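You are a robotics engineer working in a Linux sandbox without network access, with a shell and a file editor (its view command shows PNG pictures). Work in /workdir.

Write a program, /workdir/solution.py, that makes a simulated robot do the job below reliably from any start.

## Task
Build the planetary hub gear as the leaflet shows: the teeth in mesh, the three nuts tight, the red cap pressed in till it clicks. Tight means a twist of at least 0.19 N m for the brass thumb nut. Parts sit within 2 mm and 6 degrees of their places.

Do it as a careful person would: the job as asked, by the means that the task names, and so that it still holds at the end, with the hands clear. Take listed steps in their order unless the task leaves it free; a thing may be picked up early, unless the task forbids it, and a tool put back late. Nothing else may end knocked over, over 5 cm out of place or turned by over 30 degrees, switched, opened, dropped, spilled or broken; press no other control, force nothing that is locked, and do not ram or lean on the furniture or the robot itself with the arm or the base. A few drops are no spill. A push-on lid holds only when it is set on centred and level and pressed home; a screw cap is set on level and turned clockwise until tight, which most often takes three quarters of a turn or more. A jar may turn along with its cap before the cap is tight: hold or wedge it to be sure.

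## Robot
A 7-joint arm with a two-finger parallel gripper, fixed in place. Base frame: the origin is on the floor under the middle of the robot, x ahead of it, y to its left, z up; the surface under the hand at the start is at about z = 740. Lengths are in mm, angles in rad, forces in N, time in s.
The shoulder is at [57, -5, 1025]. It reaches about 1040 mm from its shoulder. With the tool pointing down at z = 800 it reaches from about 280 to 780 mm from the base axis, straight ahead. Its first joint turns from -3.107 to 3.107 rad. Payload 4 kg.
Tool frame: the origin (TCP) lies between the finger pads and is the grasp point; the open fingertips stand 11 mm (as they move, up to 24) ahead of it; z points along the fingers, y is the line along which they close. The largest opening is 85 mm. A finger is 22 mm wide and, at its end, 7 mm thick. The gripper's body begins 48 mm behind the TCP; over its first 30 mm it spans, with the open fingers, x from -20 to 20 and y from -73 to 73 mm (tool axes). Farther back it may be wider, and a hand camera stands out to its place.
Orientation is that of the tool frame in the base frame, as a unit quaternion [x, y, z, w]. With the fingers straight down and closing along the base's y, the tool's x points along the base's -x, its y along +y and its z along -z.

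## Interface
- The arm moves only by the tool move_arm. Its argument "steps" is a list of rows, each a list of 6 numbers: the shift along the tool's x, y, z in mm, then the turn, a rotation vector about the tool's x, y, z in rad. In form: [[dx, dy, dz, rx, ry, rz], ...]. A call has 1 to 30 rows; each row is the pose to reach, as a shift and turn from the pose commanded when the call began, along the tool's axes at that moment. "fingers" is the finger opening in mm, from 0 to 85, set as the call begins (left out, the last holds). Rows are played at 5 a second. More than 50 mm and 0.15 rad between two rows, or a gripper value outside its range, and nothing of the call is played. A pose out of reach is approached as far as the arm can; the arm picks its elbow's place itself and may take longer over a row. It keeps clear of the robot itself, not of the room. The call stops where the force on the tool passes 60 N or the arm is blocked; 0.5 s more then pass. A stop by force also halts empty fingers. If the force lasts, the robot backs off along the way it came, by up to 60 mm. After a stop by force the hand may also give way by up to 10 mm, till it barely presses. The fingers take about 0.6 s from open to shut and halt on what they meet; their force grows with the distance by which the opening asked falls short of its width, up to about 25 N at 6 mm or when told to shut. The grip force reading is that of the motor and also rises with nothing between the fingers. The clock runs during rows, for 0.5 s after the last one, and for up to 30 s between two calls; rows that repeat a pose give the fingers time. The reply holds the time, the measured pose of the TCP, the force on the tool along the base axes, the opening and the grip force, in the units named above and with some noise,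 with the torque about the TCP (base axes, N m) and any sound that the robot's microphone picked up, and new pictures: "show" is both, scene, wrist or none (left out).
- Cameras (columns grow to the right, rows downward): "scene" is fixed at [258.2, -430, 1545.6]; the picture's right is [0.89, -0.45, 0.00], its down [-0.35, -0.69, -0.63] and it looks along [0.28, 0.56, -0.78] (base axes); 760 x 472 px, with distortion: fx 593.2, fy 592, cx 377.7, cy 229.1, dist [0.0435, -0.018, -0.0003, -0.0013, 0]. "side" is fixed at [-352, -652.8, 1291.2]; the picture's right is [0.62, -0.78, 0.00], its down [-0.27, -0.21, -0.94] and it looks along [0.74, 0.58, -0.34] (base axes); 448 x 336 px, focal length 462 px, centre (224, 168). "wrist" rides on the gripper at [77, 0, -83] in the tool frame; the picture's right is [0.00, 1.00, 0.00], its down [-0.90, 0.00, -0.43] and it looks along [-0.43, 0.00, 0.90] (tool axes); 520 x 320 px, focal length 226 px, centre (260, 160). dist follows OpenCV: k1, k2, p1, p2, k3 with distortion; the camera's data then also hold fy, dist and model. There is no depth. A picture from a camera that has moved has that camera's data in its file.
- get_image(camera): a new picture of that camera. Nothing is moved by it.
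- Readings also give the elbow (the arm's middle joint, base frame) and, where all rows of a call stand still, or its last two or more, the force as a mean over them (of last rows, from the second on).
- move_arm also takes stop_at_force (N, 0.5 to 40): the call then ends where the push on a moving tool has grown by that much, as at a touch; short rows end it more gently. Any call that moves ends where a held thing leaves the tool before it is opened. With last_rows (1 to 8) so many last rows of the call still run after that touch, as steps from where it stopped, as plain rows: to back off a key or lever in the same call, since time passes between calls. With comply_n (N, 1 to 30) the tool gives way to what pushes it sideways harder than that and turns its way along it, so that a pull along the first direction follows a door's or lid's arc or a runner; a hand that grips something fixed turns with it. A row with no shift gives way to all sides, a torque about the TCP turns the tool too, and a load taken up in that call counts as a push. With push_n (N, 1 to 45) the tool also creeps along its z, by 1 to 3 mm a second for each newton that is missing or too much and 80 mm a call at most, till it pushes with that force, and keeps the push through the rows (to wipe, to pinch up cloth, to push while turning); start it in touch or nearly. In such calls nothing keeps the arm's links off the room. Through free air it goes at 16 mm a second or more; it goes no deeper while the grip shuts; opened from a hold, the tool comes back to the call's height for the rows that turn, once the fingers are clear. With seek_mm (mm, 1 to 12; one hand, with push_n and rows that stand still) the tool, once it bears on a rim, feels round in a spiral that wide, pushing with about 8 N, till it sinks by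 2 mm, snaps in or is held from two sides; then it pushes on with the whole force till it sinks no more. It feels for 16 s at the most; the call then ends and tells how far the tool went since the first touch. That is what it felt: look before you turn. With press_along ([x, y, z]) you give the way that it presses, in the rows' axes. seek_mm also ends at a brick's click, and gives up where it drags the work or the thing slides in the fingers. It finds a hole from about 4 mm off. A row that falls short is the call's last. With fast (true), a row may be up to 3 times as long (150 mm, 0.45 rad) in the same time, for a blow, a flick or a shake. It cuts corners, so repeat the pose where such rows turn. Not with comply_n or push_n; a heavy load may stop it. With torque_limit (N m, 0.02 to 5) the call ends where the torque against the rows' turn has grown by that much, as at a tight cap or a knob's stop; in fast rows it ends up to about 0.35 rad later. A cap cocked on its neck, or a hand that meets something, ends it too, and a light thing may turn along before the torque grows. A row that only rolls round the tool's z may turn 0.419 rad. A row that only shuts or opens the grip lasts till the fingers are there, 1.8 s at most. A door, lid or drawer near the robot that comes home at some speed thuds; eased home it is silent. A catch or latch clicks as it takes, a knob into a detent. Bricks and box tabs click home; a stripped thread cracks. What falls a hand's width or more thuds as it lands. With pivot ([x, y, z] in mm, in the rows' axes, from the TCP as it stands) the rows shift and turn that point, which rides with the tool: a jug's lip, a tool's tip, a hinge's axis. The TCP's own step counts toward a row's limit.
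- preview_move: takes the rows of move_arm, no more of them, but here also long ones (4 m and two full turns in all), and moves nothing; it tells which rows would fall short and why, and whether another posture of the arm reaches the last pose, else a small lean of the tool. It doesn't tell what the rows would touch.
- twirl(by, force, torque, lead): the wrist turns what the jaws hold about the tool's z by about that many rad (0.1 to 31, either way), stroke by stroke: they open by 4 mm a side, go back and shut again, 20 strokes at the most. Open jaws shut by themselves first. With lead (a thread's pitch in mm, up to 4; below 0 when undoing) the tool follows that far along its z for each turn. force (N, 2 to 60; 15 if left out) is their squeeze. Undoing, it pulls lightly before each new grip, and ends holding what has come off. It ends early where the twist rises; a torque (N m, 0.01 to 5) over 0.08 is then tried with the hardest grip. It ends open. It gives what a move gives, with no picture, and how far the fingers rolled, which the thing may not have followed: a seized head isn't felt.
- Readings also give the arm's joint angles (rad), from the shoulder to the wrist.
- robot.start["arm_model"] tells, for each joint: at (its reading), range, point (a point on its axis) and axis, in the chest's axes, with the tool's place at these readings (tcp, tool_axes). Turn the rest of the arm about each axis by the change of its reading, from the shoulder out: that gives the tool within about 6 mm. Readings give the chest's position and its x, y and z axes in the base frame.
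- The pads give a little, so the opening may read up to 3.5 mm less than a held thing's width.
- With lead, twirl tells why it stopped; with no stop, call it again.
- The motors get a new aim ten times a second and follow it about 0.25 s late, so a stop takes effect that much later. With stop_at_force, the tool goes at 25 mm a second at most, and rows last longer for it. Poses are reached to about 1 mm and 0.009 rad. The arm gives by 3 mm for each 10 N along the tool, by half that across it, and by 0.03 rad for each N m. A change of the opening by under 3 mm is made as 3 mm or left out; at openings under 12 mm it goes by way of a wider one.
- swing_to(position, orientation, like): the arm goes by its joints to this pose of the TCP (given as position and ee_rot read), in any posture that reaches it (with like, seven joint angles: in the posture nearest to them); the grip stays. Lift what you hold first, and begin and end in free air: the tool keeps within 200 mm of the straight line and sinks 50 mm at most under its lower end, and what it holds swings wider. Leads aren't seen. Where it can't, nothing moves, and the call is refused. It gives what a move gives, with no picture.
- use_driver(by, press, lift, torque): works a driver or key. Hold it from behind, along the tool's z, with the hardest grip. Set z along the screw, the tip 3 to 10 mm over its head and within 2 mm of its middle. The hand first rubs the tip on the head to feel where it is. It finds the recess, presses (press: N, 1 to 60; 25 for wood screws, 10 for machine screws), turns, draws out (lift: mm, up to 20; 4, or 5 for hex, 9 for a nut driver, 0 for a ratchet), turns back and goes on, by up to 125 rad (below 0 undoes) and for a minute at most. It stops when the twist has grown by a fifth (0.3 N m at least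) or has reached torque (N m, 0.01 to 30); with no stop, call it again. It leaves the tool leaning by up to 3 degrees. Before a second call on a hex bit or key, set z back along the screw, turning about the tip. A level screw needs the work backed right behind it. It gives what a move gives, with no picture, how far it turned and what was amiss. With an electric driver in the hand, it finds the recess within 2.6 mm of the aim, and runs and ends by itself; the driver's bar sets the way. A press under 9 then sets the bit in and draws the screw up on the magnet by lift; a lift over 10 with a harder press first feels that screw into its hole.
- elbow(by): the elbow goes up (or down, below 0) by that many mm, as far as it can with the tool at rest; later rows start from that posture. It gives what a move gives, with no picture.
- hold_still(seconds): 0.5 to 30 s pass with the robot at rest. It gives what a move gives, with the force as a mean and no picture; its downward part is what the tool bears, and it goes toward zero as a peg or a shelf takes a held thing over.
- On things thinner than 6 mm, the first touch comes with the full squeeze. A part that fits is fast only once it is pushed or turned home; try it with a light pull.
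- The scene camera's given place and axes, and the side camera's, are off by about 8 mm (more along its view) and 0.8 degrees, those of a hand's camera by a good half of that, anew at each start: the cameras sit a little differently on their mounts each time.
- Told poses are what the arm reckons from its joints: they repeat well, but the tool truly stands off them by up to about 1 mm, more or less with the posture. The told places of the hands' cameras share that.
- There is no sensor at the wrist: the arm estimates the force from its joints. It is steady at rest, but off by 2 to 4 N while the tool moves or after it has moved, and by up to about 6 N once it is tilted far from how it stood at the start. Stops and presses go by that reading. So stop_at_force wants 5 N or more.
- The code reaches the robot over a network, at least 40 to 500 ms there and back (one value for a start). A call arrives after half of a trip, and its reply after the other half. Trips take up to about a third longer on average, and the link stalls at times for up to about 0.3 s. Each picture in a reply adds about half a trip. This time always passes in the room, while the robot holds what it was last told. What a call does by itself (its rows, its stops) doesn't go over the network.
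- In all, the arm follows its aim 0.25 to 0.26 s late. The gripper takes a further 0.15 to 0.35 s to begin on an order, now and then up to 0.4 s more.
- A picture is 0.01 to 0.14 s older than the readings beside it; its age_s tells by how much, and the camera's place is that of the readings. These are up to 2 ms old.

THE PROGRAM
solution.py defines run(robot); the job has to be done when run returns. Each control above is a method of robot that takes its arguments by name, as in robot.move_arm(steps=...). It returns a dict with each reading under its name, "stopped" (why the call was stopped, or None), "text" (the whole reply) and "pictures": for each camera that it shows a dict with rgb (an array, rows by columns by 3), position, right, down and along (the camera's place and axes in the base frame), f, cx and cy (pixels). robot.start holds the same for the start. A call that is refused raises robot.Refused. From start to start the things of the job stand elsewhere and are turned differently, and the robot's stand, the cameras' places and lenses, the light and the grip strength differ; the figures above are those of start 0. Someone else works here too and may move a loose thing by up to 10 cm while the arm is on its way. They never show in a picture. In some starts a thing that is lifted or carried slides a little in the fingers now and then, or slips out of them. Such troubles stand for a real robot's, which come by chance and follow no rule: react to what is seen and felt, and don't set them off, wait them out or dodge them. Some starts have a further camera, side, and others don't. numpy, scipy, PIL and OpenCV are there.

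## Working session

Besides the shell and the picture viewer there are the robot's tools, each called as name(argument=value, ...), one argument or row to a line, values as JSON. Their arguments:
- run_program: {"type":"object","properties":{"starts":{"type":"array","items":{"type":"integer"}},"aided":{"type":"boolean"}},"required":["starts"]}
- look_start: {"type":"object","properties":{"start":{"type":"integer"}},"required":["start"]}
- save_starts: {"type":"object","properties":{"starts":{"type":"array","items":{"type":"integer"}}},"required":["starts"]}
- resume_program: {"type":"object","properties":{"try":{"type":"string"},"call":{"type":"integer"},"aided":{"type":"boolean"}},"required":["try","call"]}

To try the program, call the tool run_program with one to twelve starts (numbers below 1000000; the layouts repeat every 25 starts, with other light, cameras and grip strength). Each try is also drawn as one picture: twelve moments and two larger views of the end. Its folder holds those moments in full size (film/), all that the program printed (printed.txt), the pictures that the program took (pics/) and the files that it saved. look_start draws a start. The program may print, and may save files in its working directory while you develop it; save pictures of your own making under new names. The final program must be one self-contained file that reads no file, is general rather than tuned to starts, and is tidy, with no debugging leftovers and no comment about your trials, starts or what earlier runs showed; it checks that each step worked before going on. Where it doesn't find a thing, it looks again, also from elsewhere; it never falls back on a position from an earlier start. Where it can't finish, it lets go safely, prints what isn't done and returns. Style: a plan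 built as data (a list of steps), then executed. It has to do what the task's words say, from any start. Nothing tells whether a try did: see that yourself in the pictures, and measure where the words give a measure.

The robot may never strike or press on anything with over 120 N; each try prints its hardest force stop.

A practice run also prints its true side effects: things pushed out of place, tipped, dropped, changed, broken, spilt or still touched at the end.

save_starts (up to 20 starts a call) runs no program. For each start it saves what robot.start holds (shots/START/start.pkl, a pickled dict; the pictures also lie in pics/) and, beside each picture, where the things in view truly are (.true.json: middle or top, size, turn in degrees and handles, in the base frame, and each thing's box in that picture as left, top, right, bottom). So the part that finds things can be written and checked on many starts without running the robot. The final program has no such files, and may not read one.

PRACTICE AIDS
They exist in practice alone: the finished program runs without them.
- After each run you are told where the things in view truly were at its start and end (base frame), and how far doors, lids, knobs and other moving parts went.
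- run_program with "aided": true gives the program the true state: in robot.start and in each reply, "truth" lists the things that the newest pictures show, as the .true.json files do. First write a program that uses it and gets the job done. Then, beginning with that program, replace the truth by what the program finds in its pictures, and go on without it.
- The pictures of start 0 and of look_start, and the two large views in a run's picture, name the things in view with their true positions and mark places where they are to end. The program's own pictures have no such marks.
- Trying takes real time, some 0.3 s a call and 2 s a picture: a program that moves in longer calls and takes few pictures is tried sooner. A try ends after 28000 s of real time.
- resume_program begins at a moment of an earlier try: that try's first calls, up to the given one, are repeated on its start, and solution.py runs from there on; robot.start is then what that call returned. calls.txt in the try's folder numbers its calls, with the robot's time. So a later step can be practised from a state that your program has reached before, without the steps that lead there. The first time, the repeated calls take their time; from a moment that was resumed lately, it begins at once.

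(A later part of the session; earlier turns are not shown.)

run_program(
  starts=[0,1,3,7,13,18],
  aided=true,
)

```text
start 0: the program ran to its end; ended at 122 s after 78 calls; force stops 0; side effects: none; picture: runs/004_start0/film.png
truly, at the start (base frame, mm): planet carrier middle [511.0, 132.0, 768.0], turned -166.0 degrees; black ring gear middle [698.0, 246.0, 749.0], turned 121.0 degrees; planet pin middle [528.0, 345.0, 766.0], turned -94.0 degrees; planet gear middle [641.0, -91.0, 752.0], turned 18.0 degrees; planet pin middle [526.0, 301.0, 766.0], turned -94.0 degrees; planet gear middle [396.0, -101.0, 752.0], turned 76.0 degrees; planet pin middle [523.0, 258.0, 766.0], turned -94.0 degrees; planet gear middle [749.0, 79.0, 752.0], turned -56.0 degrees; bronze thrust washer middle [552.0, -5.0, 756.0], turned -97.0 degrees; bronze thrust washer middle [547.0, -51.0, 756.0], turned -97.0 degrees; bronze thrust washer middle [541.0, -96.0, 756.0], turned -97.0 degrees; bronze thrust washer middle [535.0, -142.0, 756.0], turned -97.0 degrees; sun gear middle [460.0, -47.0, 752.0], turned -65.0 degrees; blue carrier cover middle [538.0, 534.0, 749.0], turned 93.0 degrees; brass thumb nut middle [366.0, 42.0, 751.0], turned -156.0 degrees; brass thumb nut middle [611.0, -243.0, 751.0], turned -176.0 degrees
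truly, at the end (base frame, mm): planet carrier middle [511.0, 132.0, 768.0], turned -166.0 degrees; black ring gear middle [698.0, 246.0, 749.0], turned 121.0 degrees; planet pin middle [528.0, 345.0, 766.0], turned -94.0 degrees; planet gear middle [641.0, -91.0, 752.0], turned 18.0 degrees; planet pin middle [526.0, 301.0, 766.0], turned -94.0 degrees; planet gear middle [396.0, -101.0, 752.0], turned 76.0 degrees; planet pin middle [523.0, 258.0, 766.0], turned -94.0 degrees; planet gear middle [749.0, 79.0, 752.0], turned -56.0 degrees; bronze thrust washer middle [552.0, -5.0, 756.0], turned -97.0 degrees; bronze thrust washer middle [547.0, -51.0, 756.0], turned -97.0 degrees; bronze thrust washer middle [541.0, -96.0, 756.0], turned -97.0 degrees; bronze thrust washer middle [535.0, -142.0, 756.0], turned -97.0 degrees; sun gear middle [465.0, 9.0, 752.0], turned -74.0 degrees; blue carrier cover middle [538.0, 534.0, 749.0], turned 93.0 degrees; brass thumb nut middle [366.0, 42.0, 751.0], turned -156.0 degrees; brass thumb nut middle [611.0, -243.0, 751.0], turned -176.0 degrees
-0.188  1.869  0.154  0.707 -0.143]
cal1 36.5 [507.5  91.3 829.9] [-0.131  0.681 -0.508  1.765  0.438  0.812  0.895]
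cal2 40.0 [546.9 115.  829.4] [-0.237  0.859 -0.817  1.593  0.71   1.011  1.888]
cal3 46.0 [472.6 120.3 829.7] [ 0.152  0.581 -0.183  1.864  0.152  0.71  -0.138]
cal4 49.4 [486.5 164.4 830.1] [ 0.457  0.613  0.138  1.778 -0.115  0.757 -1.178]
cal5 52.9 [532.4 165.7 829.6] [ 0.627  0.717  0.469  1.635 -0.394  0.881 -2.115]
cal6 58.3 [510.5 132.  825.4] [ 0.759  0.609  0.651  2.363  0.78  -0.49  -0.853]
cal7 61.8 [436.7 110.4 822.3] [-0.264  0.689 -0.803  1.979  0.71   0.778 -0.679]
black ring gear_hi 66.9 [650.9 228.6 878.9] [ 0.091  1.038 -0.785  0.929  0.668  1.391 -0.339]
black ring gear_top 68.9 [651.7 227.5 790. ] [ 0.068  1.138 -0.768  1.037  0.737  1.21  -0.384]
black ring gear_mid 70.8 [709.6 250.4 790.1] [ 0.197  1.283 -0.74   0.606  0.717  1.403 -0.232]
planet pin_hi 75.7 [479.6 234.5 881. ] [-0.017  0.759 -0.888  1.614  0.641  1.084 -0.545]
planet pin_top 78.3 [478.9 232.5 808.1] [ 0.028  0.86  -0.806  1.689  0.756  0.934 -0.628]
planet pin_mid 80.3 [533.8 263.9 808.1] [ 0.091  0.955 -0.791  1.45   0.731  1.044 -0.531]
bronze thrust washer_hi 84.9 [502.1  -4.9 879.8] [-0.546  0.66  -0.829  1.756  0.574  0.981 -0.517]
bronze thrust washer_top 87.7 [502.   -4.7 783.2] [-0.457  0.812 -0.688  1.84   0.724  0.764 -0.641]
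bronze thrust washer_mid 89.7 [564.   -4.9 782. ] [-0.405  0.901 -0.677  1.62   0.696  0.878 -0.555]
sun gear_hi 93.1 [410.2 -41.3 880.1] [-0.749  0.49  -0.862  2.037  0.508  0.841 -0.522]
sun gear_top 95.1 [410.  -40.8 782. ] [-0.569  0.674 -0.628  2.145  0.764  0.555 -0.744]
sun gear_mid 97.0 [471.8 -48.6 782. ] [-0.553  0.759 -0.644  1.941  0.712  0.681 -0.649]
planet gear_hi 101.0 [347.8 -87.1 879.4] [-0.986  0.374 -0.869  2.196  0.428  0.742 -0.461]
planet gear_top 103.0 [347.9 -86.8 782.2] [-0.698  0.59  -0.539  2.304  0.756  0.429 -0.766]
planet gear_mid 104.9 [ 407.6 -104.4  782.6] [-0.702  0.667 -0.571  2.115  0.698  0.548 -0.679]
brass thumb nut_hi 108.3 [316.9  34.  880.4] [-0.737  0.335 -1.045  2.297  0.433  0.724 -0.478]
brass thumb nut_top 110.5 [316.4  35.5 782. ] [-0.267  0.546 -0.529  2.44   0.904  0.34  -0.937]
brass thumb nut_mid 112.5 [377.7  44.  781.8] [-0.326  0.639 -0.63   2.246  0.824  0.499 -0.829]
blue carrier cover_hi 118.8 [505.5 496.6 880.2] [ 0.442  0.794 -0.661  1.628  1.199  0.459 -0.979]
blue carrier cover_top 120.8 [527.6 523.7 797. ] [ 0.564  0.948 -0.473  1.548  1.37   0.316 -1.15 ]

start 1: the program ran to its end; ended at 117 s after 66 calls; force stops 0; side effects: none; picture: runs/004_start1/film.png
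truly, at the start (base frame, mm): planet carrier middle [658.0, 232.0, 768.0], turned 34.0 degrees; black ring gear middle [721.0, 420.0, 749.0], turned -90.0 degrees; planet pin middle [545.0, 467.0, 766.0], turned -76.0 degrees; planet gear middle [656.0, -33.0, 752.0], turned 15.0 degrees; planet pin middle [556.0, 424.0, 766.0], turned -76.0 degrees; planet gear middle [592.0, 45.0, 752.0], turned -96.0 degrees; planet pin middle [567.0, 382.0, 766.0], turned -76.0 degrees; planet gear middle [758.0, -23.0, 752.0], turned 170.0 degrees; bronze thrust washer middle [525.0, 86.0, 756.0], turned -90.0 degrees; bronze thrust washer middle [525.0, 40.0, 756.0], turned -90.0 degrees; bronze thrust washer middle [525.0, -6.0, 756.0], turned -90.0 degrees; bronze thrust washer middle [525.0, -52.0, 756.0], turned -90.0 degrees; sun gear middle [688.0, 58.0, 752.0], turned 153.0 degrees; blue carrier cover middle [544.0, 623.0, 749.0], turned -58.0 degrees; brass thumb nut middle [488.0, 218.0, 751.0], turned 48.0 degrees; brass thumb nut middle [421.0, 136.0, 751.0], turned -109.0 degrees
truly, at the end (base frame, mm): planet carrier middle [658.0, 232.0, 768.0], turned 34.0 degrees; black ring gear middle [721.0, 420.0, 749.0], turned -90.0 degrees; planet pin middle [545.0, 467.0, 766.0], turned -76.0 degrees; planet gear middle [656.0, -33.0, 752.0], turned 15.0 degrees; planet pin middle [556.0, 424.0, 766.0], turned -76.0 degrees; planet gear middle [592.0, 45.0, 752.0], turned -96.0 degrees; planet pin middle [567.0, 382.0, 766.0], turned -76.0 degrees; planet gear middle [758.0, -23.0, 752.0], turned 170.0 degrees; bronze thrust washer middle [525.0, 86.0, 756.0], turned -90.0 degrees; bronze thrust washer middle [525.0, 40.0, 756.0], turned -90.0 degrees; bronze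 thrust washer middle [525.0, -6.0, 756.0], turned -90.0 degrees; bronze thrust washer middle [525.0, -52.0, 756.0], turned -90.0 degrees; sun gear middle [688.0, 58.0, 752.0], turned 153.0 degrees; blue carrier cover middle [544.0, 623.0, 749.0], turned -58.0 degrees; brass thumb nut middle [488.0, 218.0, 751.0], turned 48.0 degrees; brass thumb nut middle [421.0, 136.0, 751.0], turned -109.0 degrees
urvey0 11.7 [410.  -93.9 973.6] [-0.003  0.072  0.283  2.066 -0.035  0.798  0.044]
survey1 15.4 [409.4  92.6 972.7] [2.710e-01 7.900e-02 1.400e-02 2.059e+00 2.000e-03 7.990e-01 7.000e-03]
survey2 18.3 [315.  255.6 972.8] [ 0.548  0.084 -0.255  2.058  0.037  0.792 -0.04 ]
survey3 21.6 [505.7 402.9 958.8] [ 0.627  0.449 -0.145  1.761  0.176  0.365 -0.15 ]
survey4 26.4 [640.4 156.9 957.6] [ 0.211  0.445 -0.068  1.766  0.077  0.354 -0.07 ]
survey5 31.2 [ 648.  -125.4  958.6] [-0.211  0.442  0.003  1.77  -0.017  0.353  0.023]
cal0 36.7 [621.2 216.6 829.7] [ 0.295  0.899 -0.15   1.175  0.133  1.082 -0.084]
cal1 40.0 [642.4 196.1 829.5] [ 0.169  0.944 -0.339  1.121  0.304  1.117  0.667]
cal2 43.5 [673.8 195.2 830.2] [ 0.12   1.047 -0.497  0.939  0.454  1.25   1.428]
cal3 48.1 [620.5 217.4 830.3] [ 0.297  0.89  -0.14   1.19   0.119  1.066 -0.073]
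cal4 51.4 [622.  248.2 830.3] [ 0.443  0.918  0.063  1.115 -0.054  1.115 -0.813]
cal5 54.7 [644.5 269.9 830.1] [ 0.531  0.99   0.25   0.974 -0.222  1.197 -1.536]
cal6 59.6 [657.8 232.2 824.2] [ 0.36   0.74  -0.014  1.782  0.469  0.019 -0.469]
cal7 62.7 [586.3 203.7 822.2] [ 0.222  0.84  -0.274  1.36   0.246  0.974 -0.173]
black ring gear_hi 67.0 [678.9 393.6 879.2] [ 0.459  0.819 -0.195  1.375  0.377  0.38  -0.297]
black ring gear_top 69.4 [708.6 411.6 829.3] [ 0.473  0.955 -0.182  1.26   0.38   0.347 -0.29 ]
planet pin_hi 74.3 [527.1 353.  880. ] [ 0.478  0.824 -0.34   1.197  0.271  1.164 -0.185]
planet pin_top 77.4 [526.9 351.4 833.2] [ 0.48   0.874 -0.326  1.257  0.288  1.056 -0.19 ]
bronze thrust washer_hi 81.9 [475.1  77.2 878.4] [ 0.01   0.485 -0.234  1.836  0.141  0.836 -0.134]
bronze thrust washer_top 84.2 [475.1  76.6 807.4] [ 0.03   0.616 -0.213  1.909  0.206  0.637 -0.183]
sun gear_hi 89.7 [638.5  53.8 880.5] [-0.003  0.794 -0.187  1.22   0.145  1.141 -0.098]
sun gear_top 92.9 [638.   53.3 806.3] [ 0.002  0.885 -0.169  1.299  0.157  0.972 -0.108]
planet gear_hi 96.6 [542.6  41.5 879.7] [-0.052  0.597 -0.211  1.618  0.148  0.942 -0.127]
planet gear_top 99.0 [542.   40.7 807.6] [-0.035  0.709 -0.183  1.691  0.175  0.757 -0.148]
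brass thumb nut_hi 103.2 [374.3 117.8 880.3] [ 0.099  0.332 -0.321  2.1    0.154  0.733 -0.154]
brass thumb nut_top 105.6 [373.3 119.  807. ] [ 0.173  0.497 -0.241  2.194  0.246  0.471 -0.25 ]
blue carrier cover_hi 112.6 [514.  582.9 879.9] [ 0.761  0.836 -0.278  1.354  0.515  0.407 -0.398]
blue carrier cover_top 115.1 [535.1 611.1 821.9] [ 0.784  0.988 -0.253  1.232  0.525  0.372 -0.384]

start 3: the program ran to its end; ended at 102 s after 66 calls; force stops 0; side effects: none; picture: runs/004_start3/film.png
truly, at the start (base frame, mm): planet carrier middle [663.0, 237.0, 768.0], turned 99.0 degrees; black ring gear middle [654.0, 412.0, 749.0], turned -78.0 degrees; planet pin middle [487.0, 359.0, 766.0], turned -76.0 degrees; planet gear middle [774.0, 81.0, 752.0], turned -102.0 degrees; planet pin middle [498.0, 316.0, 766.0], turned -76.0 degrees; planet gear middle [681.0, 68.0, 752.0], turned -48.0 degrees; planet pin middle [509.0, 273.0, 766.0], turned -76.0 degrees; planet gear middle [705.0, -201.0, 752.0], turned -101.0 degrees; bronze thrust washer middle [492.0, 120.0, 756.0], turned -100.0 degrees; bronze thrust washer middle [485.0, 75.0, 756.0], turned -100.0 degrees; bronze thrust washer middle [477.0, 30.0, 756.0], turned -100.0 degrees; bronze thrust washer middle [470.0, -16.0, 756.0], turned -100.0 degrees; sun gear middle [687.0, -112.0, 752.0], turned 1.0 degrees; blue carrier cover middle [459.0, 621.0, 749.0], turned -132.0 degrees; brass thumb nut middle [635.0, -20.0, 751.0], turned 128.0 degrees; brass thumb nut middle [501.0, 209.0, 751.0], turned -125.0 degrees
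truly, at the end (base frame, mm): planet carrier middle [663.0, 237.0, 768.0], turned 99.0 degrees; black ring gear middle [654.0, 412.0, 749.0], turned -78.0 degrees; planet pin middle [487.0, 359.0, 766.0], turned -76.0 degrees; planet gear middle [774.0, 81.0, 752.0], turned -102.0 degrees; planet pin middle [498.0, 316.0, 766.0], turned -76.0 degrees; planet gear middle [681.0, 68.0, 752.0], turned -48.0 degrees; planet pin middle [509.0, 273.0, 766.0], turned -76.0 degrees; planet gear middle [705.0, -201.0, 752.0], turned -101.0 degrees; bronze thrust washer middle [492.0, 120.0, 756.0], turned -100.0 degrees; bronze thrust washer middle [485.0, 75.0, 756.0], turned -100.0 degrees; bronze thrust washer middle [477.0, 30.0, 756.0], turned -100.0 degrees; bronze thrust washer middle [470.0, -16.0, 756.0], turned -100.0 degrees; sun gear middle [687.0, -112.0, 752.0], turned 1.0 degrees; blue carrier cover middle [459.0, 621.0, 749.0], turned -132.0 degrees; brass thumb nut middle [635.0, -20.0, 751.0], turned 128.0 degrees; brass thumb nut middle [501.0, 209.0, 751.0], turned -125.0 degrees
 [409.3 -94.3 973.6] [-2.000e-03  7.200e-02  2.790e-01  2.065e+00 -2.400e-02  7.990e-01
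  3.000e-02]
survey1 14.9 [409.4  93.6 972.8] [ 0.265  0.075  0.01   2.065 -0.007  0.789  0.012]
survey2 19.0 [316.2 256.3 972.9] [ 0.543  0.091 -0.255  2.047  0.03   0.803 -0.026]
survey3 21.7 [507.1 401.4 960.1] [ 0.632  0.445 -0.141  1.763  0.201  0.365 -0.175]
survey4 24.7 [639.5 155.1 956.5] [ 0.188  0.445 -0.089  1.773  0.087  0.346 -0.072]
survey5 27.7 [ 646.3 -125.2  960.5] [-0.195  0.435  0.017  1.773  0.003  0.354 -0.007]
cal0 34.7 [625.  223.3 830.1] [ 0.295  0.908 -0.162  1.155  0.141  1.087 -0.087]
cal1 37.7 [648.3 199.7 830.3] [ 0.175  0.963 -0.344  1.077  0.307  1.148  0.668]
cal2 40.8 [678.2 200.6 830. ] [ 0.129  1.061 -0.503  0.909  0.456  1.262  1.435]
cal3 45.0 [625.9 222.3 829.7] [ 0.304  0.906 -0.147  1.157  0.133  1.082 -0.08 ]
cal4 47.9 [626.3 253.5 830.1] [ 0.431  0.93   0.024  1.089 -0.021  1.122 -0.833]
cal5 50.9 [649.6 274.5 830.4] [ 0.513  1.007  0.208  0.93  -0.188  1.22  -1.56 ]
cal6 55.3 [663.2 237.2 824.5] [ 0.361  0.75  -0.021  1.756  0.464  0.04  -0.463]
cal7 57.9 [591.5 207.9 822.2] [ 0.223  0.855 -0.274  1.326  0.241  0.995 -0.161]
black ring gear_hi 61.6 [612.8 383.7 881.5] [ 0.494  0.698 -0.171  1.621  0.401  0.246 -0.339]
black ring gear_top 63.7 [642.2 403.2 829.5] [ 0.531  0.841 -0.124  1.52   0.405  0.201 -0.354]
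planet pin_hi 67.7 [466.5 247.  880.4] [ 0.325  0.593 -0.34   1.651  0.241  0.934 -0.209]
planet pin_top 69.7 [465.9 247.2 832.7] [ 0.34   0.672 -0.316  1.693  0.264  0.824 -0.225]
bronze thrust washer_hi 73.2 [444.3 106.8 879.7] [ 0.075  0.442 -0.267  1.911  0.162  0.806 -0.157]
bronze thrust washer_top 75.2 [443.3 106.6 807.6] [ 0.106  0.581 -0.22   1.988  0.209  0.593 -0.194]
sun gear_hi 79.2 [ 637.4 -103.8  879.6] [-0.236  0.799 -0.117  1.204  0.096  1.141 -0.063]
sun gear_top 81.3 [ 638.1 -103.3  807.5] [-0.234  0.892 -0.106  1.265  0.098  0.991 -0.066]
planet gear_hi 84.7 [631.8  62.  879.8] [ 0.002  0.785 -0.199  1.244  0.15   1.129 -0.096]
planet gear_top 86.9 [630.8  62.7 807.4] [ 0.019  0.873 -0.175  1.323  0.171  0.965 -0.119]
brass thumb nut_hi 92.1 [456.2 188.5 880.4] [ 0.236  0.52  -0.295  1.777  0.187  0.873 -0.169]
brass thumb nut_top 94.1 [455.1 187.3 806.7] [ 0.257  0.648 -0.267  1.855  0.255  0.672 -0.229]
blue carrier cover_hi 98.5 [430.4 578.6 878.6] [ 0.859  0.735 -0.227  1.566  0.499  0.283 -0.417]
blue carrier cover_top 100.5 [451.1 608.5 822.1] [ 0.909  0.883 -0.159  1.459  0.51   0.23  -0.44 ]

start 7: the program ran to its end; ended at 96 s after 66 calls; force stops 0; side effects: none; picture: runs/004_start7/film.png
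truly, at the start (base frame, mm): planet carrier middle [663.0, 339.0, 768.0], turned -90.0 degrees; black ring gear middle [730.0, 518.0, 749.0], turned 105.0 degrees; planet pin middle [540.0, 562.0, 766.0], turned -78.0 degrees; planet gear middle [672.0, 1.0, 752.0], turned -81.0 degrees; planet pin middle [550.0, 519.0, 766.0], turned -78.0 degrees; planet gear middle [791.0, 173.0, 752.0], turned 29.0 degrees; planet pin middle [559.0, 476.0, 766.0], turned -78.0 degrees; planet gear middle [683.0, 220.0, 752.0], turned 80.0 degrees; bronze thrust washer middle [554.0, 211.0, 756.0], turned -90.0 degrees; bronze thrust washer middle [554.0, 165.0, 756.0], turned -90.0 degrees; bronze thrust washer middle [554.0, 119.0, 756.0], turned -90.0 degrees; bronze thrust washer middle [554.0, 73.0, 756.0], turned -90.0 degrees; sun gear middle [784.0, 2.0, 752.0], turned -135.0 degrees; blue carrier cover middle [554.0, 684.0, 749.0], turned 66.0 degrees; brass thumb nut middle [472.0, 359.0, 751.0], turned -175.0 degrees; brass thumb nut middle [526.0, 396.0, 751.0], turned -55.0 degrees
truly, at the end (base frame, mm): planet carrier middle [663.0, 339.0, 768.0], turned -90.0 degrees; black ring gear middle [730.0, 518.0, 749.0], turned 105.0 degrees; planet pin middle [540.0, 562.0, 766.0], turned -78.0 degrees; planet gear middle [672.0, 1.0, 752.0], turned -81.0 degrees; planet pin middle [550.0, 519.0, 766.0], turned -78.0 degrees; planet gear middle [791.0, 173.0, 752.0], turned 29.0 degrees; planet pin middle [559.0, 476.0, 766.0], turned -78.0 degrees; planet gear middle [683.0, 220.0, 752.0], turned 80.0 degrees; bronze thrust washer middle [554.0, 211.0, 756.0], turned -90.0 degrees; bronze thrust washer middle [554.0, 165.0, 756.0], turned -90.0 degrees;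 bronze thrust washer middle [554.0, 119.0, 756.0], turned -90.0 degrees; bronze thrust washer middle [554.0, 73.0, 756.0], turned -90.0 degrees; sun gear middle [784.0, 2.0, 752.0], turned -135.0 degrees; blue carrier cover middle [554.0, 684.0, 749.0], turned 66.0 degrees; brass thumb nut middle [472.0, 359.0, 751.0], turned -175.0 degrees; brass thumb nut middle [526.0, 396.0, 751.0], turned -55.0 degrees
.5 -93.9 971.8] [-0.024  0.07   0.265  2.075 -0.04   0.785  0.049]
survey1 12.2 [410.2  94.1 972.8] [ 2.550e-01  8.000e-02 -3.000e-03  2.058e+00  0.000e+00  7.980e-01
 -2.000e-03]
survey2 16.1 [315.7 255.4 972.9] [ 0.532  0.089 -0.269  2.051  0.038  0.801 -0.033]
survey3 18.7 [505.8 401.6 959. ] [ 0.614  0.447 -0.159  1.77   0.19   0.354 -0.161]
survey4 21.4 [640.  156.  959.2] [ 0.204  0.443 -0.077  1.765  0.094  0.361 -0.08 ]
survey5 24.4 [ 647.5 -124.9  958.9] [-0.208  0.442  0.005  1.763 -0.005  0.365  0.003]
cal0 29.6 [628.9 319.7 829.8] [ 0.454  1.021 -0.154  0.906  0.143  1.222 -0.072]
cal1 32.4 [652.6 300.3 830.2] [ 0.363  1.073 -0.311  0.817  0.286  1.286  0.716]
cal2 35.3 [684.  304.1 829.9] [ 0.344  1.187 -0.438  0.585  0.403  1.415  1.531]
cal3 39.3 [627.8 319.8 830.1] [ 0.445  1.021 -0.175  0.906  0.161  1.225 -0.082]
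cal4 42.0 [624.8 349.9 829.6] [ 0.55   1.051 -0.005  0.827  0.003  1.264 -0.841]
cal5 44.8 [644.5 375.1 829.7] [ 0.609  1.154  0.15   0.595 -0.134  1.398 -1.613]
cal6 50.5 [663.4 339.2 825.4] [ 0.452  0.819 -0.096  1.59   0.447  0.145 -0.41 ]
cal7 52.9 [595.4 300.5 821.5] [ 0.391  0.942 -0.257  1.131  0.232  1.093 -0.14 ]
black ring gear_hi 57.8 [690.4 487.5 879.7] [ 0.562  0.955 -0.216  1.077  0.325  0.536 -0.208]
black ring gear_top 59.5 [718.1 509.  830.3] [ 0.572  1.105 -0.22   0.915  0.325  0.546 -0.175]
planet pin_hi 63.0 [523.4 441.6 880.1] [ 0.642  0.955 -0.305  0.909  0.253  1.307 -0.126]
planet pin_top 64.8 [523.  441.4 833.2] [ 0.646  0.997 -0.29   0.977  0.267  1.199 -0.143]
bronze thrust washer_hi 68.8 [503.9 107.2 881.3] [ 0.091  0.541 -0.216  1.719  0.15   0.894 -0.134]
bronze thrust washer_top 70.5 [505.3 108.1 806.9] [ 0.108  0.67  -0.187  1.785  0.176  0.703 -0.155]
sun gear_hi 74.2 [734.2   1.5 878.9] [-0.031  0.696 -0.054  1.62   0.169  0.236 -0.155]
sun gear_top 76.1 [768.5   1.3 822.1] [-0.028  0.848 -0.045  1.525  0.171  0.169 -0.147]
planet gear_hi 79.6 [622.5   1.6 880.5] [-0.065  0.747 -0.126  1.307  0.101  1.093 -0.077]
planet gear_top 81.4 [6.218e+02 7.000e-01 8.066e+02] [-0.08   0.846 -0.143  1.377  0.131  0.932 -0.089]
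brass thumb nut_hi 85.5 [433.2 326.1 879.1] [ 0.51   0.639 -0.333  1.569  0.239  0.979 -0.197]
brass thumb nut_top 87.3 [434.1 326.5 807.1] [ 0.532  0.745 -0.295  1.642  0.279  0.794 -0.23 ]
blue carrier cover_hi 92.9 [526.5 642.3 879.2] [ 0.812  0.96  -0.29   1.082  0.415  0.552 -0.26 ]
blue carrier cover_top 94.8 [544.3 672.4 821.8] [ 0.843  1.11  -0.267  0.944  0.422  0.524 -0.251]

start 13: the program ran to its end; ended at 103 s after 66 calls; force stops 0; side effects: none; picture: runs/004_start13/film.png
truly, at the start (base frame, mm): planet carrier middle [730.0, 192.0, 768.0], turned -10.0 degrees; black ring gear middle [793.0, 444.0, 749.0], turned 161.0 degrees; planet pin middle [437.0, 284.0, 766.0], turned -68.0 degrees; planet gear middle [520.0, 91.0, 752.0], turned -148.0 degrees; planet pin middle [454.0, 243.0, 766.0], turned -68.0 degrees; planet gear middle [547.0, -288.0, 752.0], turned 103.0 degrees; planet pin middle [470.0, 203.0, 766.0], turned -68.0 degrees; planet gear middle [687.0, -187.0, 752.0], turned 38.0 degrees; bronze thrust washer middle [725.0, 44.0, 756.0], turned -116.0 degrees; bronze thrust washer middle [705.0, 3.0, 756.0], turned -116.0 degrees; bronze thrust washer middle [685.0, -38.0, 756.0], turned -116.0 degrees; bronze thrust washer middle [665.0, -80.0, 756.0], turned -116.0 degrees; sun gear middle [728.0, -273.0, 752.0], turned -11.0 degrees; blue carrier cover middle [421.0, 452.0, 749.0], turned 76.0 degrees; brass thumb nut middle [446.0, 23.0, 751.0], turned -76.0 degrees; brass thumb nut middle [582.0, 139.0, 751.0], turned -144.0 degrees
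truly, at the end (base frame, mm): planet carrier middle [730.0, 192.0, 768.0], turned -10.0 degrees; black ring gear middle [793.0, 444.0, 749.0], turned 161.0 degrees; planet pin middle [437.0, 284.0, 766.0], turned -68.0 degrees; planet gear middle [520.0, 91.0, 752.0], turned -148.0 degrees; planet pin middle [454.0, 243.0, 766.0], turned -68.0 degrees; planet gear middle [547.0, -288.0, 752.0], turned 103.0 degrees; planet pin middle [470.0, 203.0, 766.0], turned -68.0 degrees; planet gear middle [687.0, -187.0, 752.0], turned 38.0 degrees; bronze thrust washer middle [725.0, 44.0, 756.0], turned -116.0 degrees; bronze thrust washer middle [705.0, 3.0, 756.0], turned -116.0 degrees; bronze thrust washer middle [685.0, -38.0, 756.0], turned -116.0 degrees; bronze thrust washer middle [665.0, -80.0, 756.0], turned -116.0 degrees; sun gear middle [728.0, -273.0, 752.0], turned -11.0 degrees; blue carrier cover middle [421.0, 452.0, 749.0], turned 76.0 degrees; brass thumb nut middle [446.0, 23.0, 751.0], turned -76.0 degrees; brass thumb nut middle [582.0, 139.0, 751.0], turned -144.0 degrees
2  -0.072] 8.0 None
survey0 11.0 [409.1 -93.2 972.1] [-0.093  0.072  0.19   2.07  -0.03   0.791  0.038]
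survey1 13.9 [410.2  93.7 972.5] [ 0.192  0.082 -0.075  2.056  0.016  0.798 -0.019]
survey2 16.7 [315.8 255.1 973.6] [ 0.464  0.086 -0.333  2.056  0.037  0.791 -0.03 ]
survey3 19.9 [506.  402.5 957.9] [ 0.618  0.45  -0.159  1.761  0.201  0.367 -0.175]
survey4 23.0 [639.9 155.4 959. ] [ 0.192  0.443 -0.089  1.768  0.099  0.356 -0.08 ]
survey5 26.1 [ 646.7 -125.2  960.3] [-0.216  0.436 -0.005  1.77   0.     0.358  0.003]
cal0 32.3 [691.1 181.6 830.5] [ 0.244  1.026 -0.094  0.887  0.091  1.229 -0.042]
cal1 35.5 [711.1 156.6 829.7] [ 0.154  1.08  -0.25   0.787  0.23   1.292  0.742]
cal2 38.6 [742.5 153.6 830.1] [ 0.141  1.208 -0.367  0.52   0.346  1.449  1.553]
cal3 42.9 [690.9 180.6 829.8] [ 0.23   1.028 -0.12   0.885  0.105  1.229 -0.051]
cal4 46.1 [695.3 212.8 830.6] [ 0.337  1.068  0.047  0.782 -0.042  1.295 -0.819]
cal5 49.2 [720.2 230.3 829.2] [ 0.377  1.176  0.19   0.548 -0.18   1.426 -1.6  ]
cal6 53.9 [730.  192.4 825.5] [ 0.232  0.827 -0.08   1.567  0.374  0.157 -0.342]
cal7 56.6 [656.3 170.1 821.9] [ 0.164  0.96  -0.25   1.089  0.223  1.121 -0.129]
black ring gear_hi 60.7 [708.  392.  879.4] [ 0.443  0.864 -0.197  1.276  0.354  0.428 -0.264]
black ring gear_top 63.1 [779.7 436.  829.3] [ 0.457  1.134 -0.241  0.85   0.337  0.586 -0.169]
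planet pin_hi 68.1 [426.1 180.5 880.5] [ 0.215  0.468 -0.332  1.876  0.199  0.831 -0.185]
planet pin_top 70.2 [425. 181. 833.] [ 0.253  0.55  -0.29   1.936  0.246  0.688 -0.232]
bronze thrust washer_hi 74.4 [655.8   3.  880.1] [-0.08   0.824 -0.173  1.159  0.138  1.166 -0.086]
bronze thrust washer_top 76.5 [655.1   3.  807. ] [-0.077  0.915 -0.159  1.227  0.145  1.014 -0.093]
sun gear_hi 80.7 [ 681.6 -254.   880.6] [-0.422  0.688 -0.051  1.634  0.129  0.222 -0.112]
sun gear_top 82.8 [ 714.1 -267.8  822.2] [-0.412  0.845 -0.035  1.532  0.129  0.166 -0.112]
planet gear_hi 87.7 [472.6  81.8 879.8] [-0.012  0.487 -0.29   1.84   0.185  0.841 -0.178]
planet gear_top 89.8 [470.6  81.1 807.2] [ 0.023  0.618 -0.241  1.915  0.234  0.641 -0.218]
brass thumb nut_hi 93.2 [533.8 126.5 879.8] [ 0.079  0.621 -0.284  1.587  0.201  0.967 -0.171]
brass thumb nut_top 95.2 [534.5 125.9 807.7] [ 0.105  0.726 -0.244  1.669  0.241  0.773 -0.206]
blue carrier cover_hi 99.6 [390.8 413.6 880.8] [ 0.642  0.719 -0.442  1.44   0.33   1.054 -0.255]
blue carrier cover_top 101.7 [389.6 413.1 807. ] [ 0.665  0.817 -0.396  1.517  0.374  0.88  -0.293]

start 18: the program ran to its end; ended at 96 s after 66 calls; force stops 0; side effects: none; picture: runs/004_start18/film.png
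truly, at the start (base frame, mm): planet carrier middle [690.0, 292.0, 768.0], turned 98.0 degrees; black ring gear middle [657.0, 450.0, 749.0], turned -90.0 degrees; planet pin middle [484.0, 428.0, 766.0], turned -109.0 degrees; planet gear middle [535.0, -158.0, 752.0], turned 60.0 degrees; planet pin middle [469.0, 386.0, 766.0], turned -109.0 degrees; planet gear middle [605.0, 170.0, 752.0], turned 91.0 degrees; planet pin middle [455.0, 345.0, 766.0], turned -109.0 degrees; planet gear middle [727.0, -113.0, 752.0], turned -140.0 degrees; bronze thrust washer middle [525.0, 218.0, 756.0], turned -86.0 degrees; bronze thrust washer middle [528.0, 172.0, 756.0], turned -86.0 degrees; bronze thrust washer middle [531.0, 126.0, 756.0], turned -86.0 degrees; bronze thrust washer middle [534.0, 80.0, 756.0], turned -86.0 degrees; sun gear middle [382.0, 137.0, 752.0], turned 166.0 degrees; blue carrier cover middle [799.0, 584.0, 749.0], turned 98.0 degrees; brass thumb nut middle [457.0, -21.0, 751.0], turned -18.0 degrees; brass thumb nut middle [606.0, -20.0, 751.0], turned -175.0 degrees
truly, at the end (base frame, mm): planet carrier middle [690.0, 292.0, 768.0], turned 98.0 degrees; black ring gear middle [657.0, 450.0, 749.0], turned -90.0 degrees; planet pin middle [484.0, 428.0, 766.0], turned -109.0 degrees; planet gear middle [535.0, -158.0, 752.0], turned 60.0 degrees; planet pin middle [469.0, 386.0, 766.0], turned -109.0 degrees; planet gear middle [605.0, 170.0, 752.0], turned 91.0 degrees; planet pin middle [455.0, 345.0, 766.0], turned -109.0 degrees; planet gear middle [727.0, -113.0, 752.0], turned -140.0 degrees; bronze thrust washer middle [525.0, 218.0, 756.0], turned -86.0 degrees; bronze thrust washer middle [528.0, 172.0, 756.0], turned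 -86.0 degrees; bronze thrust washer middle [531.0, 126.0, 756.0], turned -86.0 degrees; bronze thrust washer middle [534.0, 80.0, 756.0], turned -86.0 degrees; sun gear middle [382.0, 137.0, 752.0], turned 166.0 degrees; blue carrier cover middle [799.0, 584.0, 749.0], turned 98.0 degrees; brass thumb nut middle [457.0, -21.0, 751.0], turned -18.0 degrees; brass thumb nut middle [606.0, -20.0, 751.0], turned -175.0 degrees
2 973.1] [ 0.536  0.086 -0.262  2.054  0.035  0.792 -0.03 ]
survey3 18.9 [505.8 401.8 958. ] [ 0.621  0.449 -0.154  1.765  0.192  0.363 -0.168]
survey4 21.6 [640.5 156.3 958.8] [ 0.195  0.445 -0.086  1.761  0.093  0.361 -0.073]
survey5 24.4 [ 647.3 -124.9  958.7] [-0.213  0.44  -0.002  1.768 -0.003  0.36   0.002]
cal0 30.7 [653.8 276.  830.1] [ 0.384  1.026 -0.136  0.888  0.126  1.232 -0.059]
cal1 33.5 [677.  254.4 829.4] [ 0.291  1.079 -0.291  0.803  0.265  1.288  0.723]
cal2 36.2 [707.5 256.5 830.3] [ 0.278  1.194 -0.415  0.564  0.384  1.426  1.536]
cal3 40.2 [654.3 274.3 829.6] [ 0.374  1.03  -0.161  0.888  0.15   1.234 -0.065]
cal4 43.2 [652.  306.4 830.1] [ 0.478  1.054  0.007  0.815 -0.009  1.271 -0.838]
cal5 46.0 [674.1 329.1 829.8] [ 0.531  1.162  0.159  0.578 -0.147  1.407 -1.611]
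cal6 50.2 [690.3 291.8 824.8] [ 0.374  0.824 -0.098  1.576  0.422  0.157 -0.379]
cal7 52.7 [620.2 259.3 822.4] [ 0.325  0.949 -0.232  1.105  0.204  1.11  -0.12 ]
black ring gear_hi 56.0 [617.7 419.6 880.1] [ 0.552  0.744 -0.152  1.529  0.342  0.288 -0.288]
black ring gear_top 58.0 [645.  440.8 830.4] [ 0.572  0.881 -0.127  1.424  0.351  0.248 -0.284]
planet pin_hi 61.5 [417.9 311.4 881. ] [ 0.499  0.595 -0.332  1.644  0.227  0.946 -0.194]
planet pin_top 63.3 [416.9 312.7 832.3] [ 0.52   0.665 -0.304  1.707  0.258  0.808 -0.223]
bronze thrust washer_hi 67.0 [485.1  71.9 880.2] [ 0.052  0.492 -0.164  1.806  0.108  0.852 -0.099]
bronze thrust washer_top 68.8 [484.5  71.6 807.5] [ 0.065  0.62  -0.14   1.885  0.127  0.642 -0.12 ]
sun gear_hi 71.9 [336.5 118.2 880.3] [ 0.173  0.26  -0.271  2.203  0.106  0.693 -0.113]
sun gear_top 73.7 [335.5 117.5 807.6] [ 0.248  0.447 -0.194  2.299  0.208  0.414 -0.209]
planet gear_hi 77.1 [557.5 154.2 879.6] [ 0.173  0.67  -0.213  1.478  0.159  1.012 -0.126]
planet gear_top 78.8 [556.9 154.2 807.2] [ 0.18   0.771 -0.194  1.553  0.175  0.833 -0.138]
brass thumb nut_hi 83.1 [407.7 -18.7 879.4] [-0.154  0.339 -0.12   2.072  0.058  0.735 -0.052]
brass thumb nut_top 86.4 [406.7 -18.1 807.7] [-0.126  0.499 -0.091  2.157  0.089  0.489 -0.084]
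blue carrier cover_hi 91.7 [718.6 522.9 879.3] [ 0.581  1.075 -0.26   0.82   0.339  0.672 -0.168]
go [787.2 574.7 822. ] err [-15.6 -11.8  11.8] None 93.6 [ 0.663  1.477 -0.293  0.03   0.291  1.037 -0.002]
blue carrier cover_top 94.3 [771.6 562.9 834. ] [ 0.663  1.477 -0.293  0.03   0.291  1.035 -0.002]
go [771.6 562.9 880. ] err [ -1.7  -0.8 -11.9] None 95.9 [ 0.665  1.426 -0.208  0.038  0.208  1.068 -0.003]
```

```bash
cd /workdir; ls runs; cat runs/*_start1/printed.txt | cut -c1-200
```

```text
002_start0
003_start0
004_start0
004_start1
004_start13
004_start18
004_start3
004_start7
ik [ 0.26  0.14 -0.    1.89  0.01  0.92 -0.06] [ 2.171 -0.714  1.449  1.539  0.712  1.672  2.468]
swung [450.1 100.4 999.8] [ 0.297  0.14   0.047  1.887  0.003  0.916 -0.056] 8.2 None
survey0 11.7 [410.  -93.9 973.6] [-0.003  0.072  0.283  2.066 -0.035  0.798  0.044]
survey1 15.4 [409.4  92.6 972.7] [2.710e-01 7.900e-02 1.400e-02 2.059e+00 2.000e-03 7.990e-01 7.000e-03]
survey2 18.3 [315.  255.6 972.8] [ 0.548  0.084 -0.255  2.058  0.037  0.792 -0.04 ]
survey3 21.6 [505.7 402.9 958.8] [ 0.627  0.449 -0.145  1.761  0.176  0.365 -0.15 ]
survey4 26.4 [640.4 156.9 957.6] [ 0.211  0.445 -0.068  1.766  0.077  0.354 -0.07 ]
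survey5 31.2 [ 648.  -125.4  958.6] [-0.211  0.442  0.003  1.77  -0.017  0.353  0.023]
cal0 36.7 [621.2 216.6 829.7] [ 0.295  0.899 -0.15   1.175  0.133  1.082 -0.084]
cal1 40.0 [642.4 196.1 829.5] [ 0.169  0.944 -0.339  1.121  0.304  1.117  0.667]
cal2 43.5 [673.8 195.2 830.2] [ 0.12   1.047 -0.497  0.939  0.454  1.25   1.428]
cal3 48.1 [620.5 217.4 830.3] [ 0.297  0.89  -0.14   1.19   0.119  1.066 -0.073]
cal4 51.4 [622.  248.2 830.3] [ 0.443  0.918  0.063  1.115 -0.054  1.115 -0.813]
cal5 54.7 [644.5 269.9 830.1] [ 0.531  0.99   0.25   0.974 -0.222  1.197 -1.536]
cal6 59.6 [657.8 232.2 824.2] [ 0.36   0.74  -0.014  1.782  0.469  0.019 -0.469]
cal7 62.7 [586.3 203.7 822.2] [ 0.222  0.84  -0.274  1.36   0.246  0.974 -0.173]
black ring gear_hi 67.0 [678.9 393.6 879.2] [ 0.459  0.819 -0.195  1.375  0.377  0.38  -0.297]
black ring gear_top 69.4 [708.6 411.6 829.3] [ 0.473  0.955 -0.182  1.26   0.38   0.347 -0.29 ]
planet pin_hi 74.3 [527.1 353.  880. ] [ 0.478  0.824 -0.34   1.197  0.271  1.164 -0.185]
planet pin_top 77.4 [526.9 351.4 833.2] [ 0.48   0.874 -0.326  1.257  0.288  1.056 -0.19 ]
bronze thrust washer_hi 81.9 [475.1  77.2 878.4] [ 0.01   0.485 -0.234  1.836  0.141  0.836 -0.134]
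bronze thrust washer_top 84.2 [475.1  76.6 807.4] [ 0.03   0.616 -0.213  1.909  0.206  0.637 -0.183]
sun gear_hi 89.7 [638.5  53.8 880.5] [-0.003  0.794 -0.187  1.22   0.145  1.141 -0.098]
sun gear_top 92.9 [638.   53.3 806.3] [ 0.002  0.885 -0.169  1.299  0.157  0.972 -0.108]
planet gear_hi 96.6 [542.6  41.5 879.7] [-0.052  0.597 -0.211  1.618  0.148  0.942 -0.127]
planet gear_top 99.0 [542.   40.7 807.6] [-0.035  0.709 -0.183  1.691  0.175  0.757 -0.148]
brass thumb nut_hi 103.2 [374.3 117.8 880.3] [ 0.099  0.332 -0.321  2.1    0.154  0.733 -0.154]
brass thumb nut_top 105.6 [373.3 119.  807. ] [ 0.173  0.497 -0.241  2.194  0.246  0.471 -0.25 ]
blue carrier cover_hi 112.6 [514.  582.9 879.9] [ 0.761  0.836 -0.278  1.354  0.515  0.407 -0.398]
blue carrier cover_top 115.1 [535.1 611.1 821.9] [ 0.784  0.988 -0.253  1.232  0.525  0.372 -0.384]
```

```bash
cd /workdir; cat > tmp/ld.py <<'E'
import pickle,cv2,numpy as np,glob,json
def load(run):
    L=pickle.load(open(f'/workdir/runs/{run}/log.pkl','rb'))
    return {t:(r,p) for t,r,p in L}
def grid(ims,n,f='tmp/a.png',s=1):
    ims=[cv2.resize(i,None,fx=s,fy=s,interpolation=cv2.INTER_CUBIC) if s!=1 else i for i in ims]
    h=max(i.shape[0] for i in ims);w=max(i.shape[1] for i in ims)
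    ims=[np.pad(i if i.ndim==3 else np.dstack([i]*3),((0,h-i.shape[0]),(0,w-i.shape[1]),(0,0))) for i in ims]
    while len(ims)%n: ims.append(ims[0]*0)
    cv2.imwrite(f,np.vstack([np.hstack(ims[i:i+n]) for i in range(0,len(ims),n)])[...,::-1])
E
python3 -c "
import sys;sys.path.insert(0,'tmp')
from ld import *
D=load('004_start18');E=load('004_start7')
grid([D[f'survey{k}'][1]['rgb'] for k in range(6)]+[E[f'survey{k}'][1]['rgb'] for k in range(3,6)],3)
D=load('004_start0')
grid([D[k][1]['rgb'][0:260,130:390] for k in D if k.endswith('top') or k.endswith('mid')][:12],4,'tmp/b.png',1.5)
"
```

```text
(no output)
```

View /workdir/tmp/a.png

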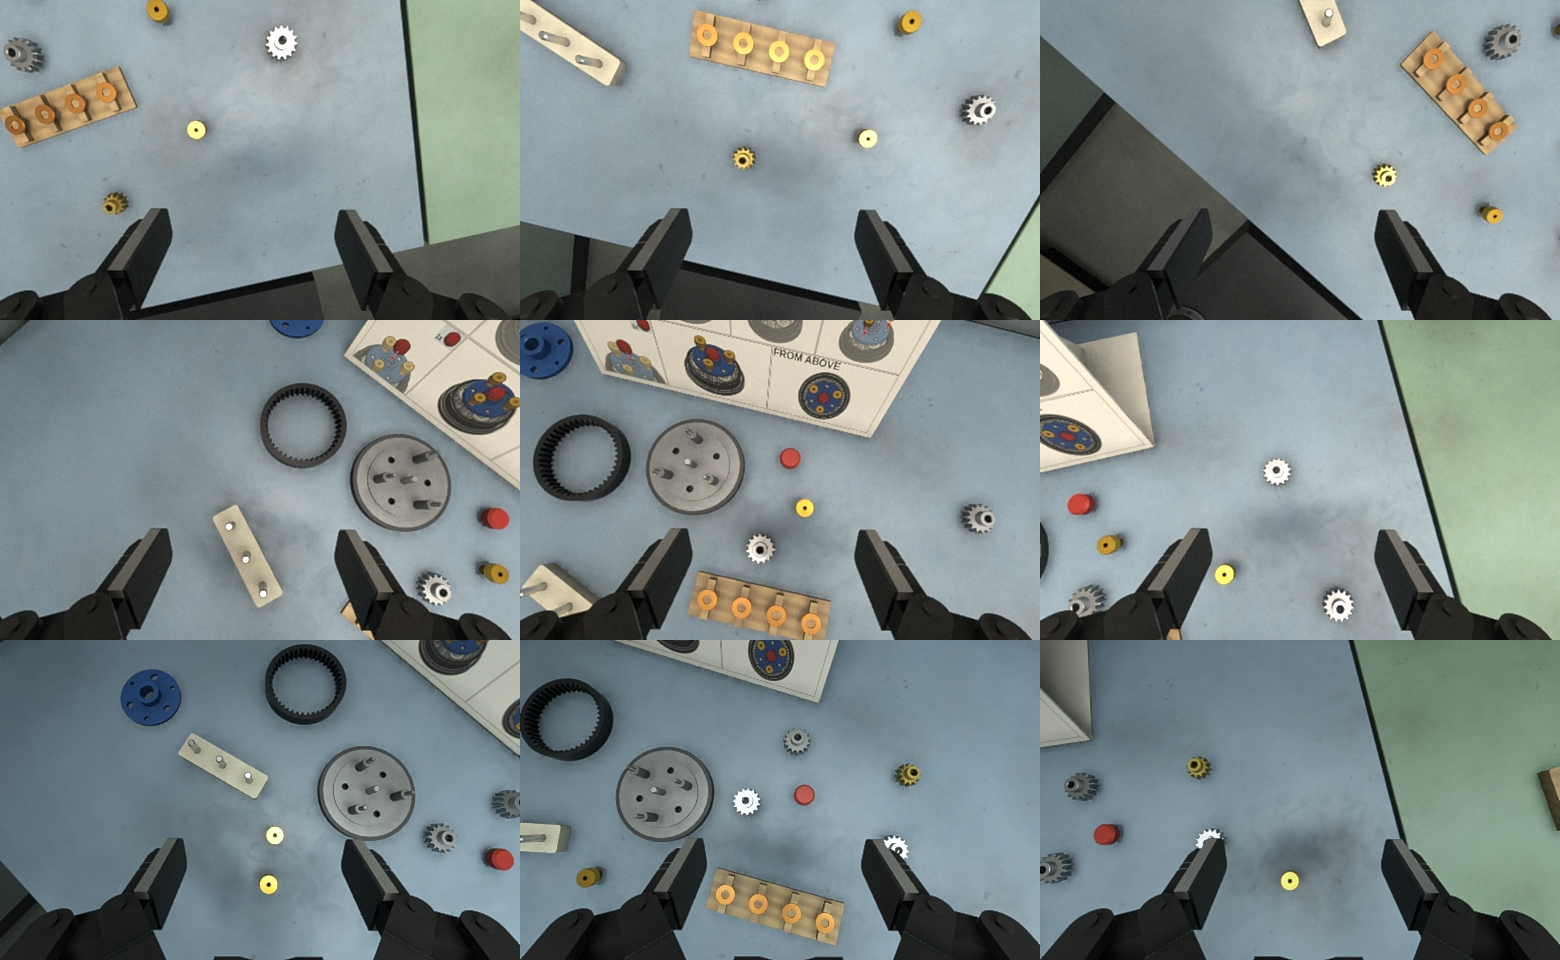

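View /workdir/tmp/b.png

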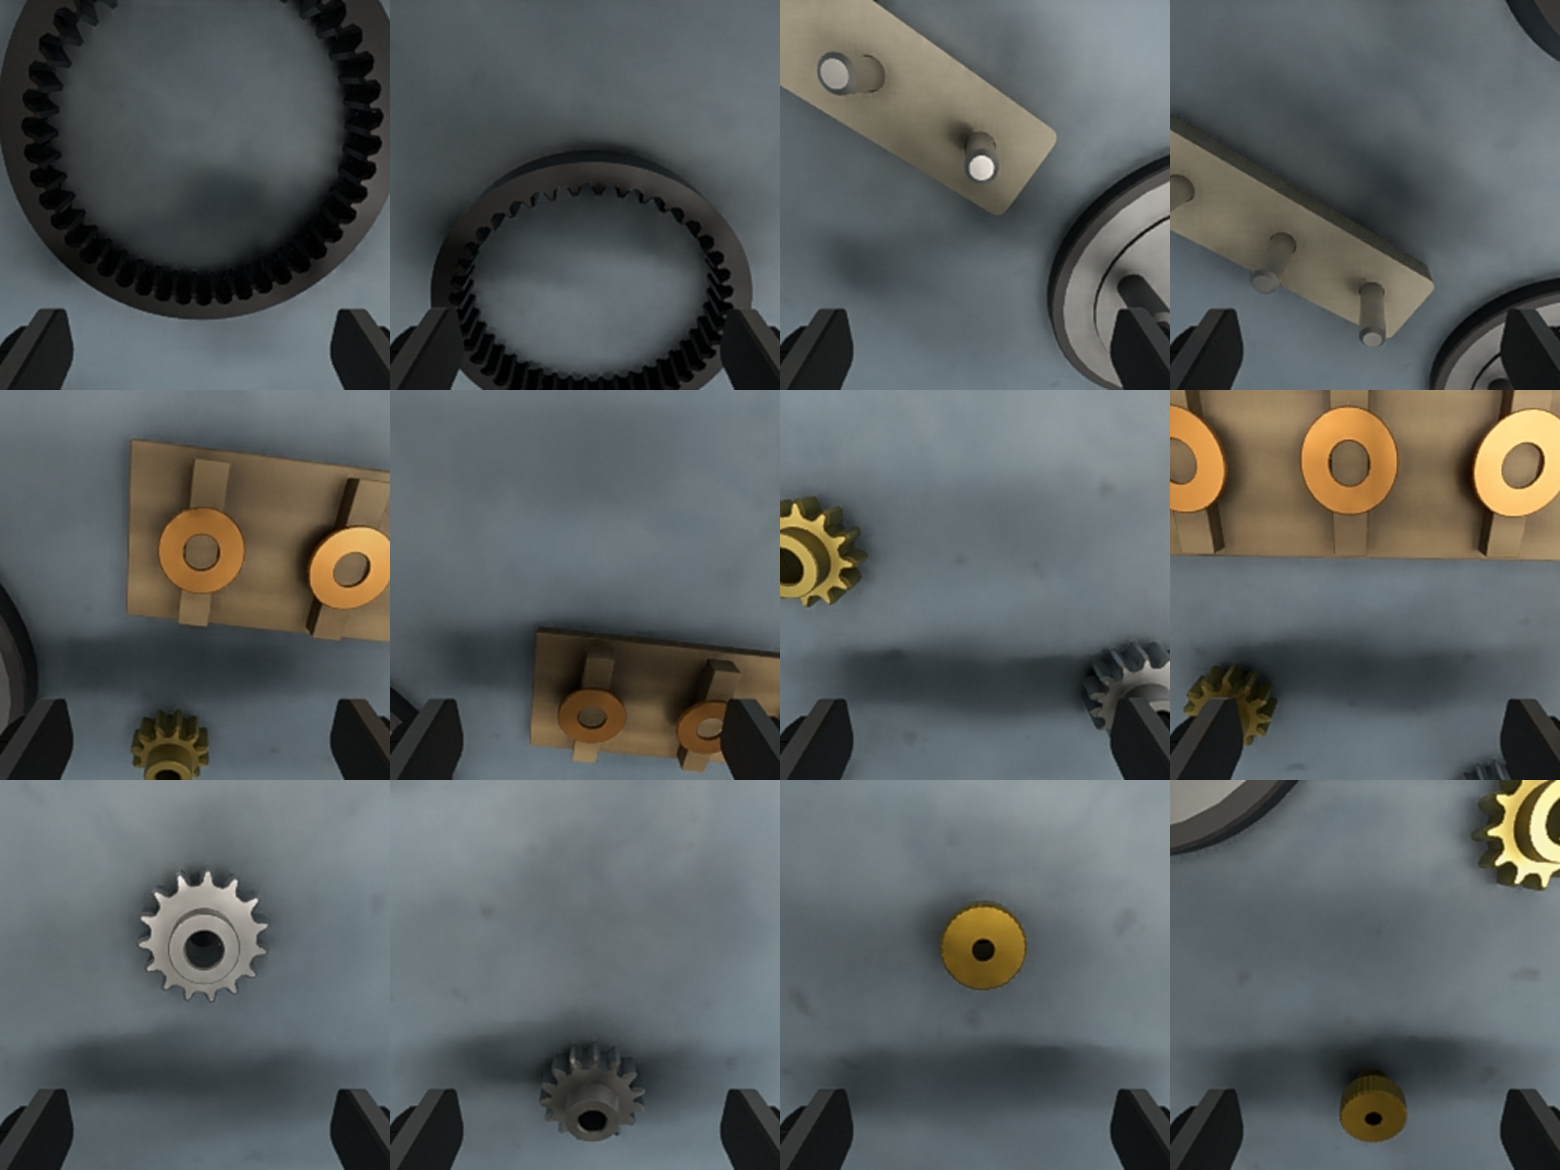

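```bash
cd /workdir; python3 -c "
import sys;sys.path.insert(0,'tmp')
from ld import *
D=load('004_start0');E=load('004_start18')
g=lambda x:(255*(x/255.)**0.7).astype(np.uint8)
grid([g(D['cal0'][1]['rgb'][0:250,130:390]),g(D['cal6'][1]['rgb'][130:320,130:390]),g(E['cal0'][1]['rgb'][0:250,130:390]),g(E['cal6'][1]['rgb'][130:320,130:390])],2,'tmp/a.png',2.8)
"
```

```text
(no output)
```

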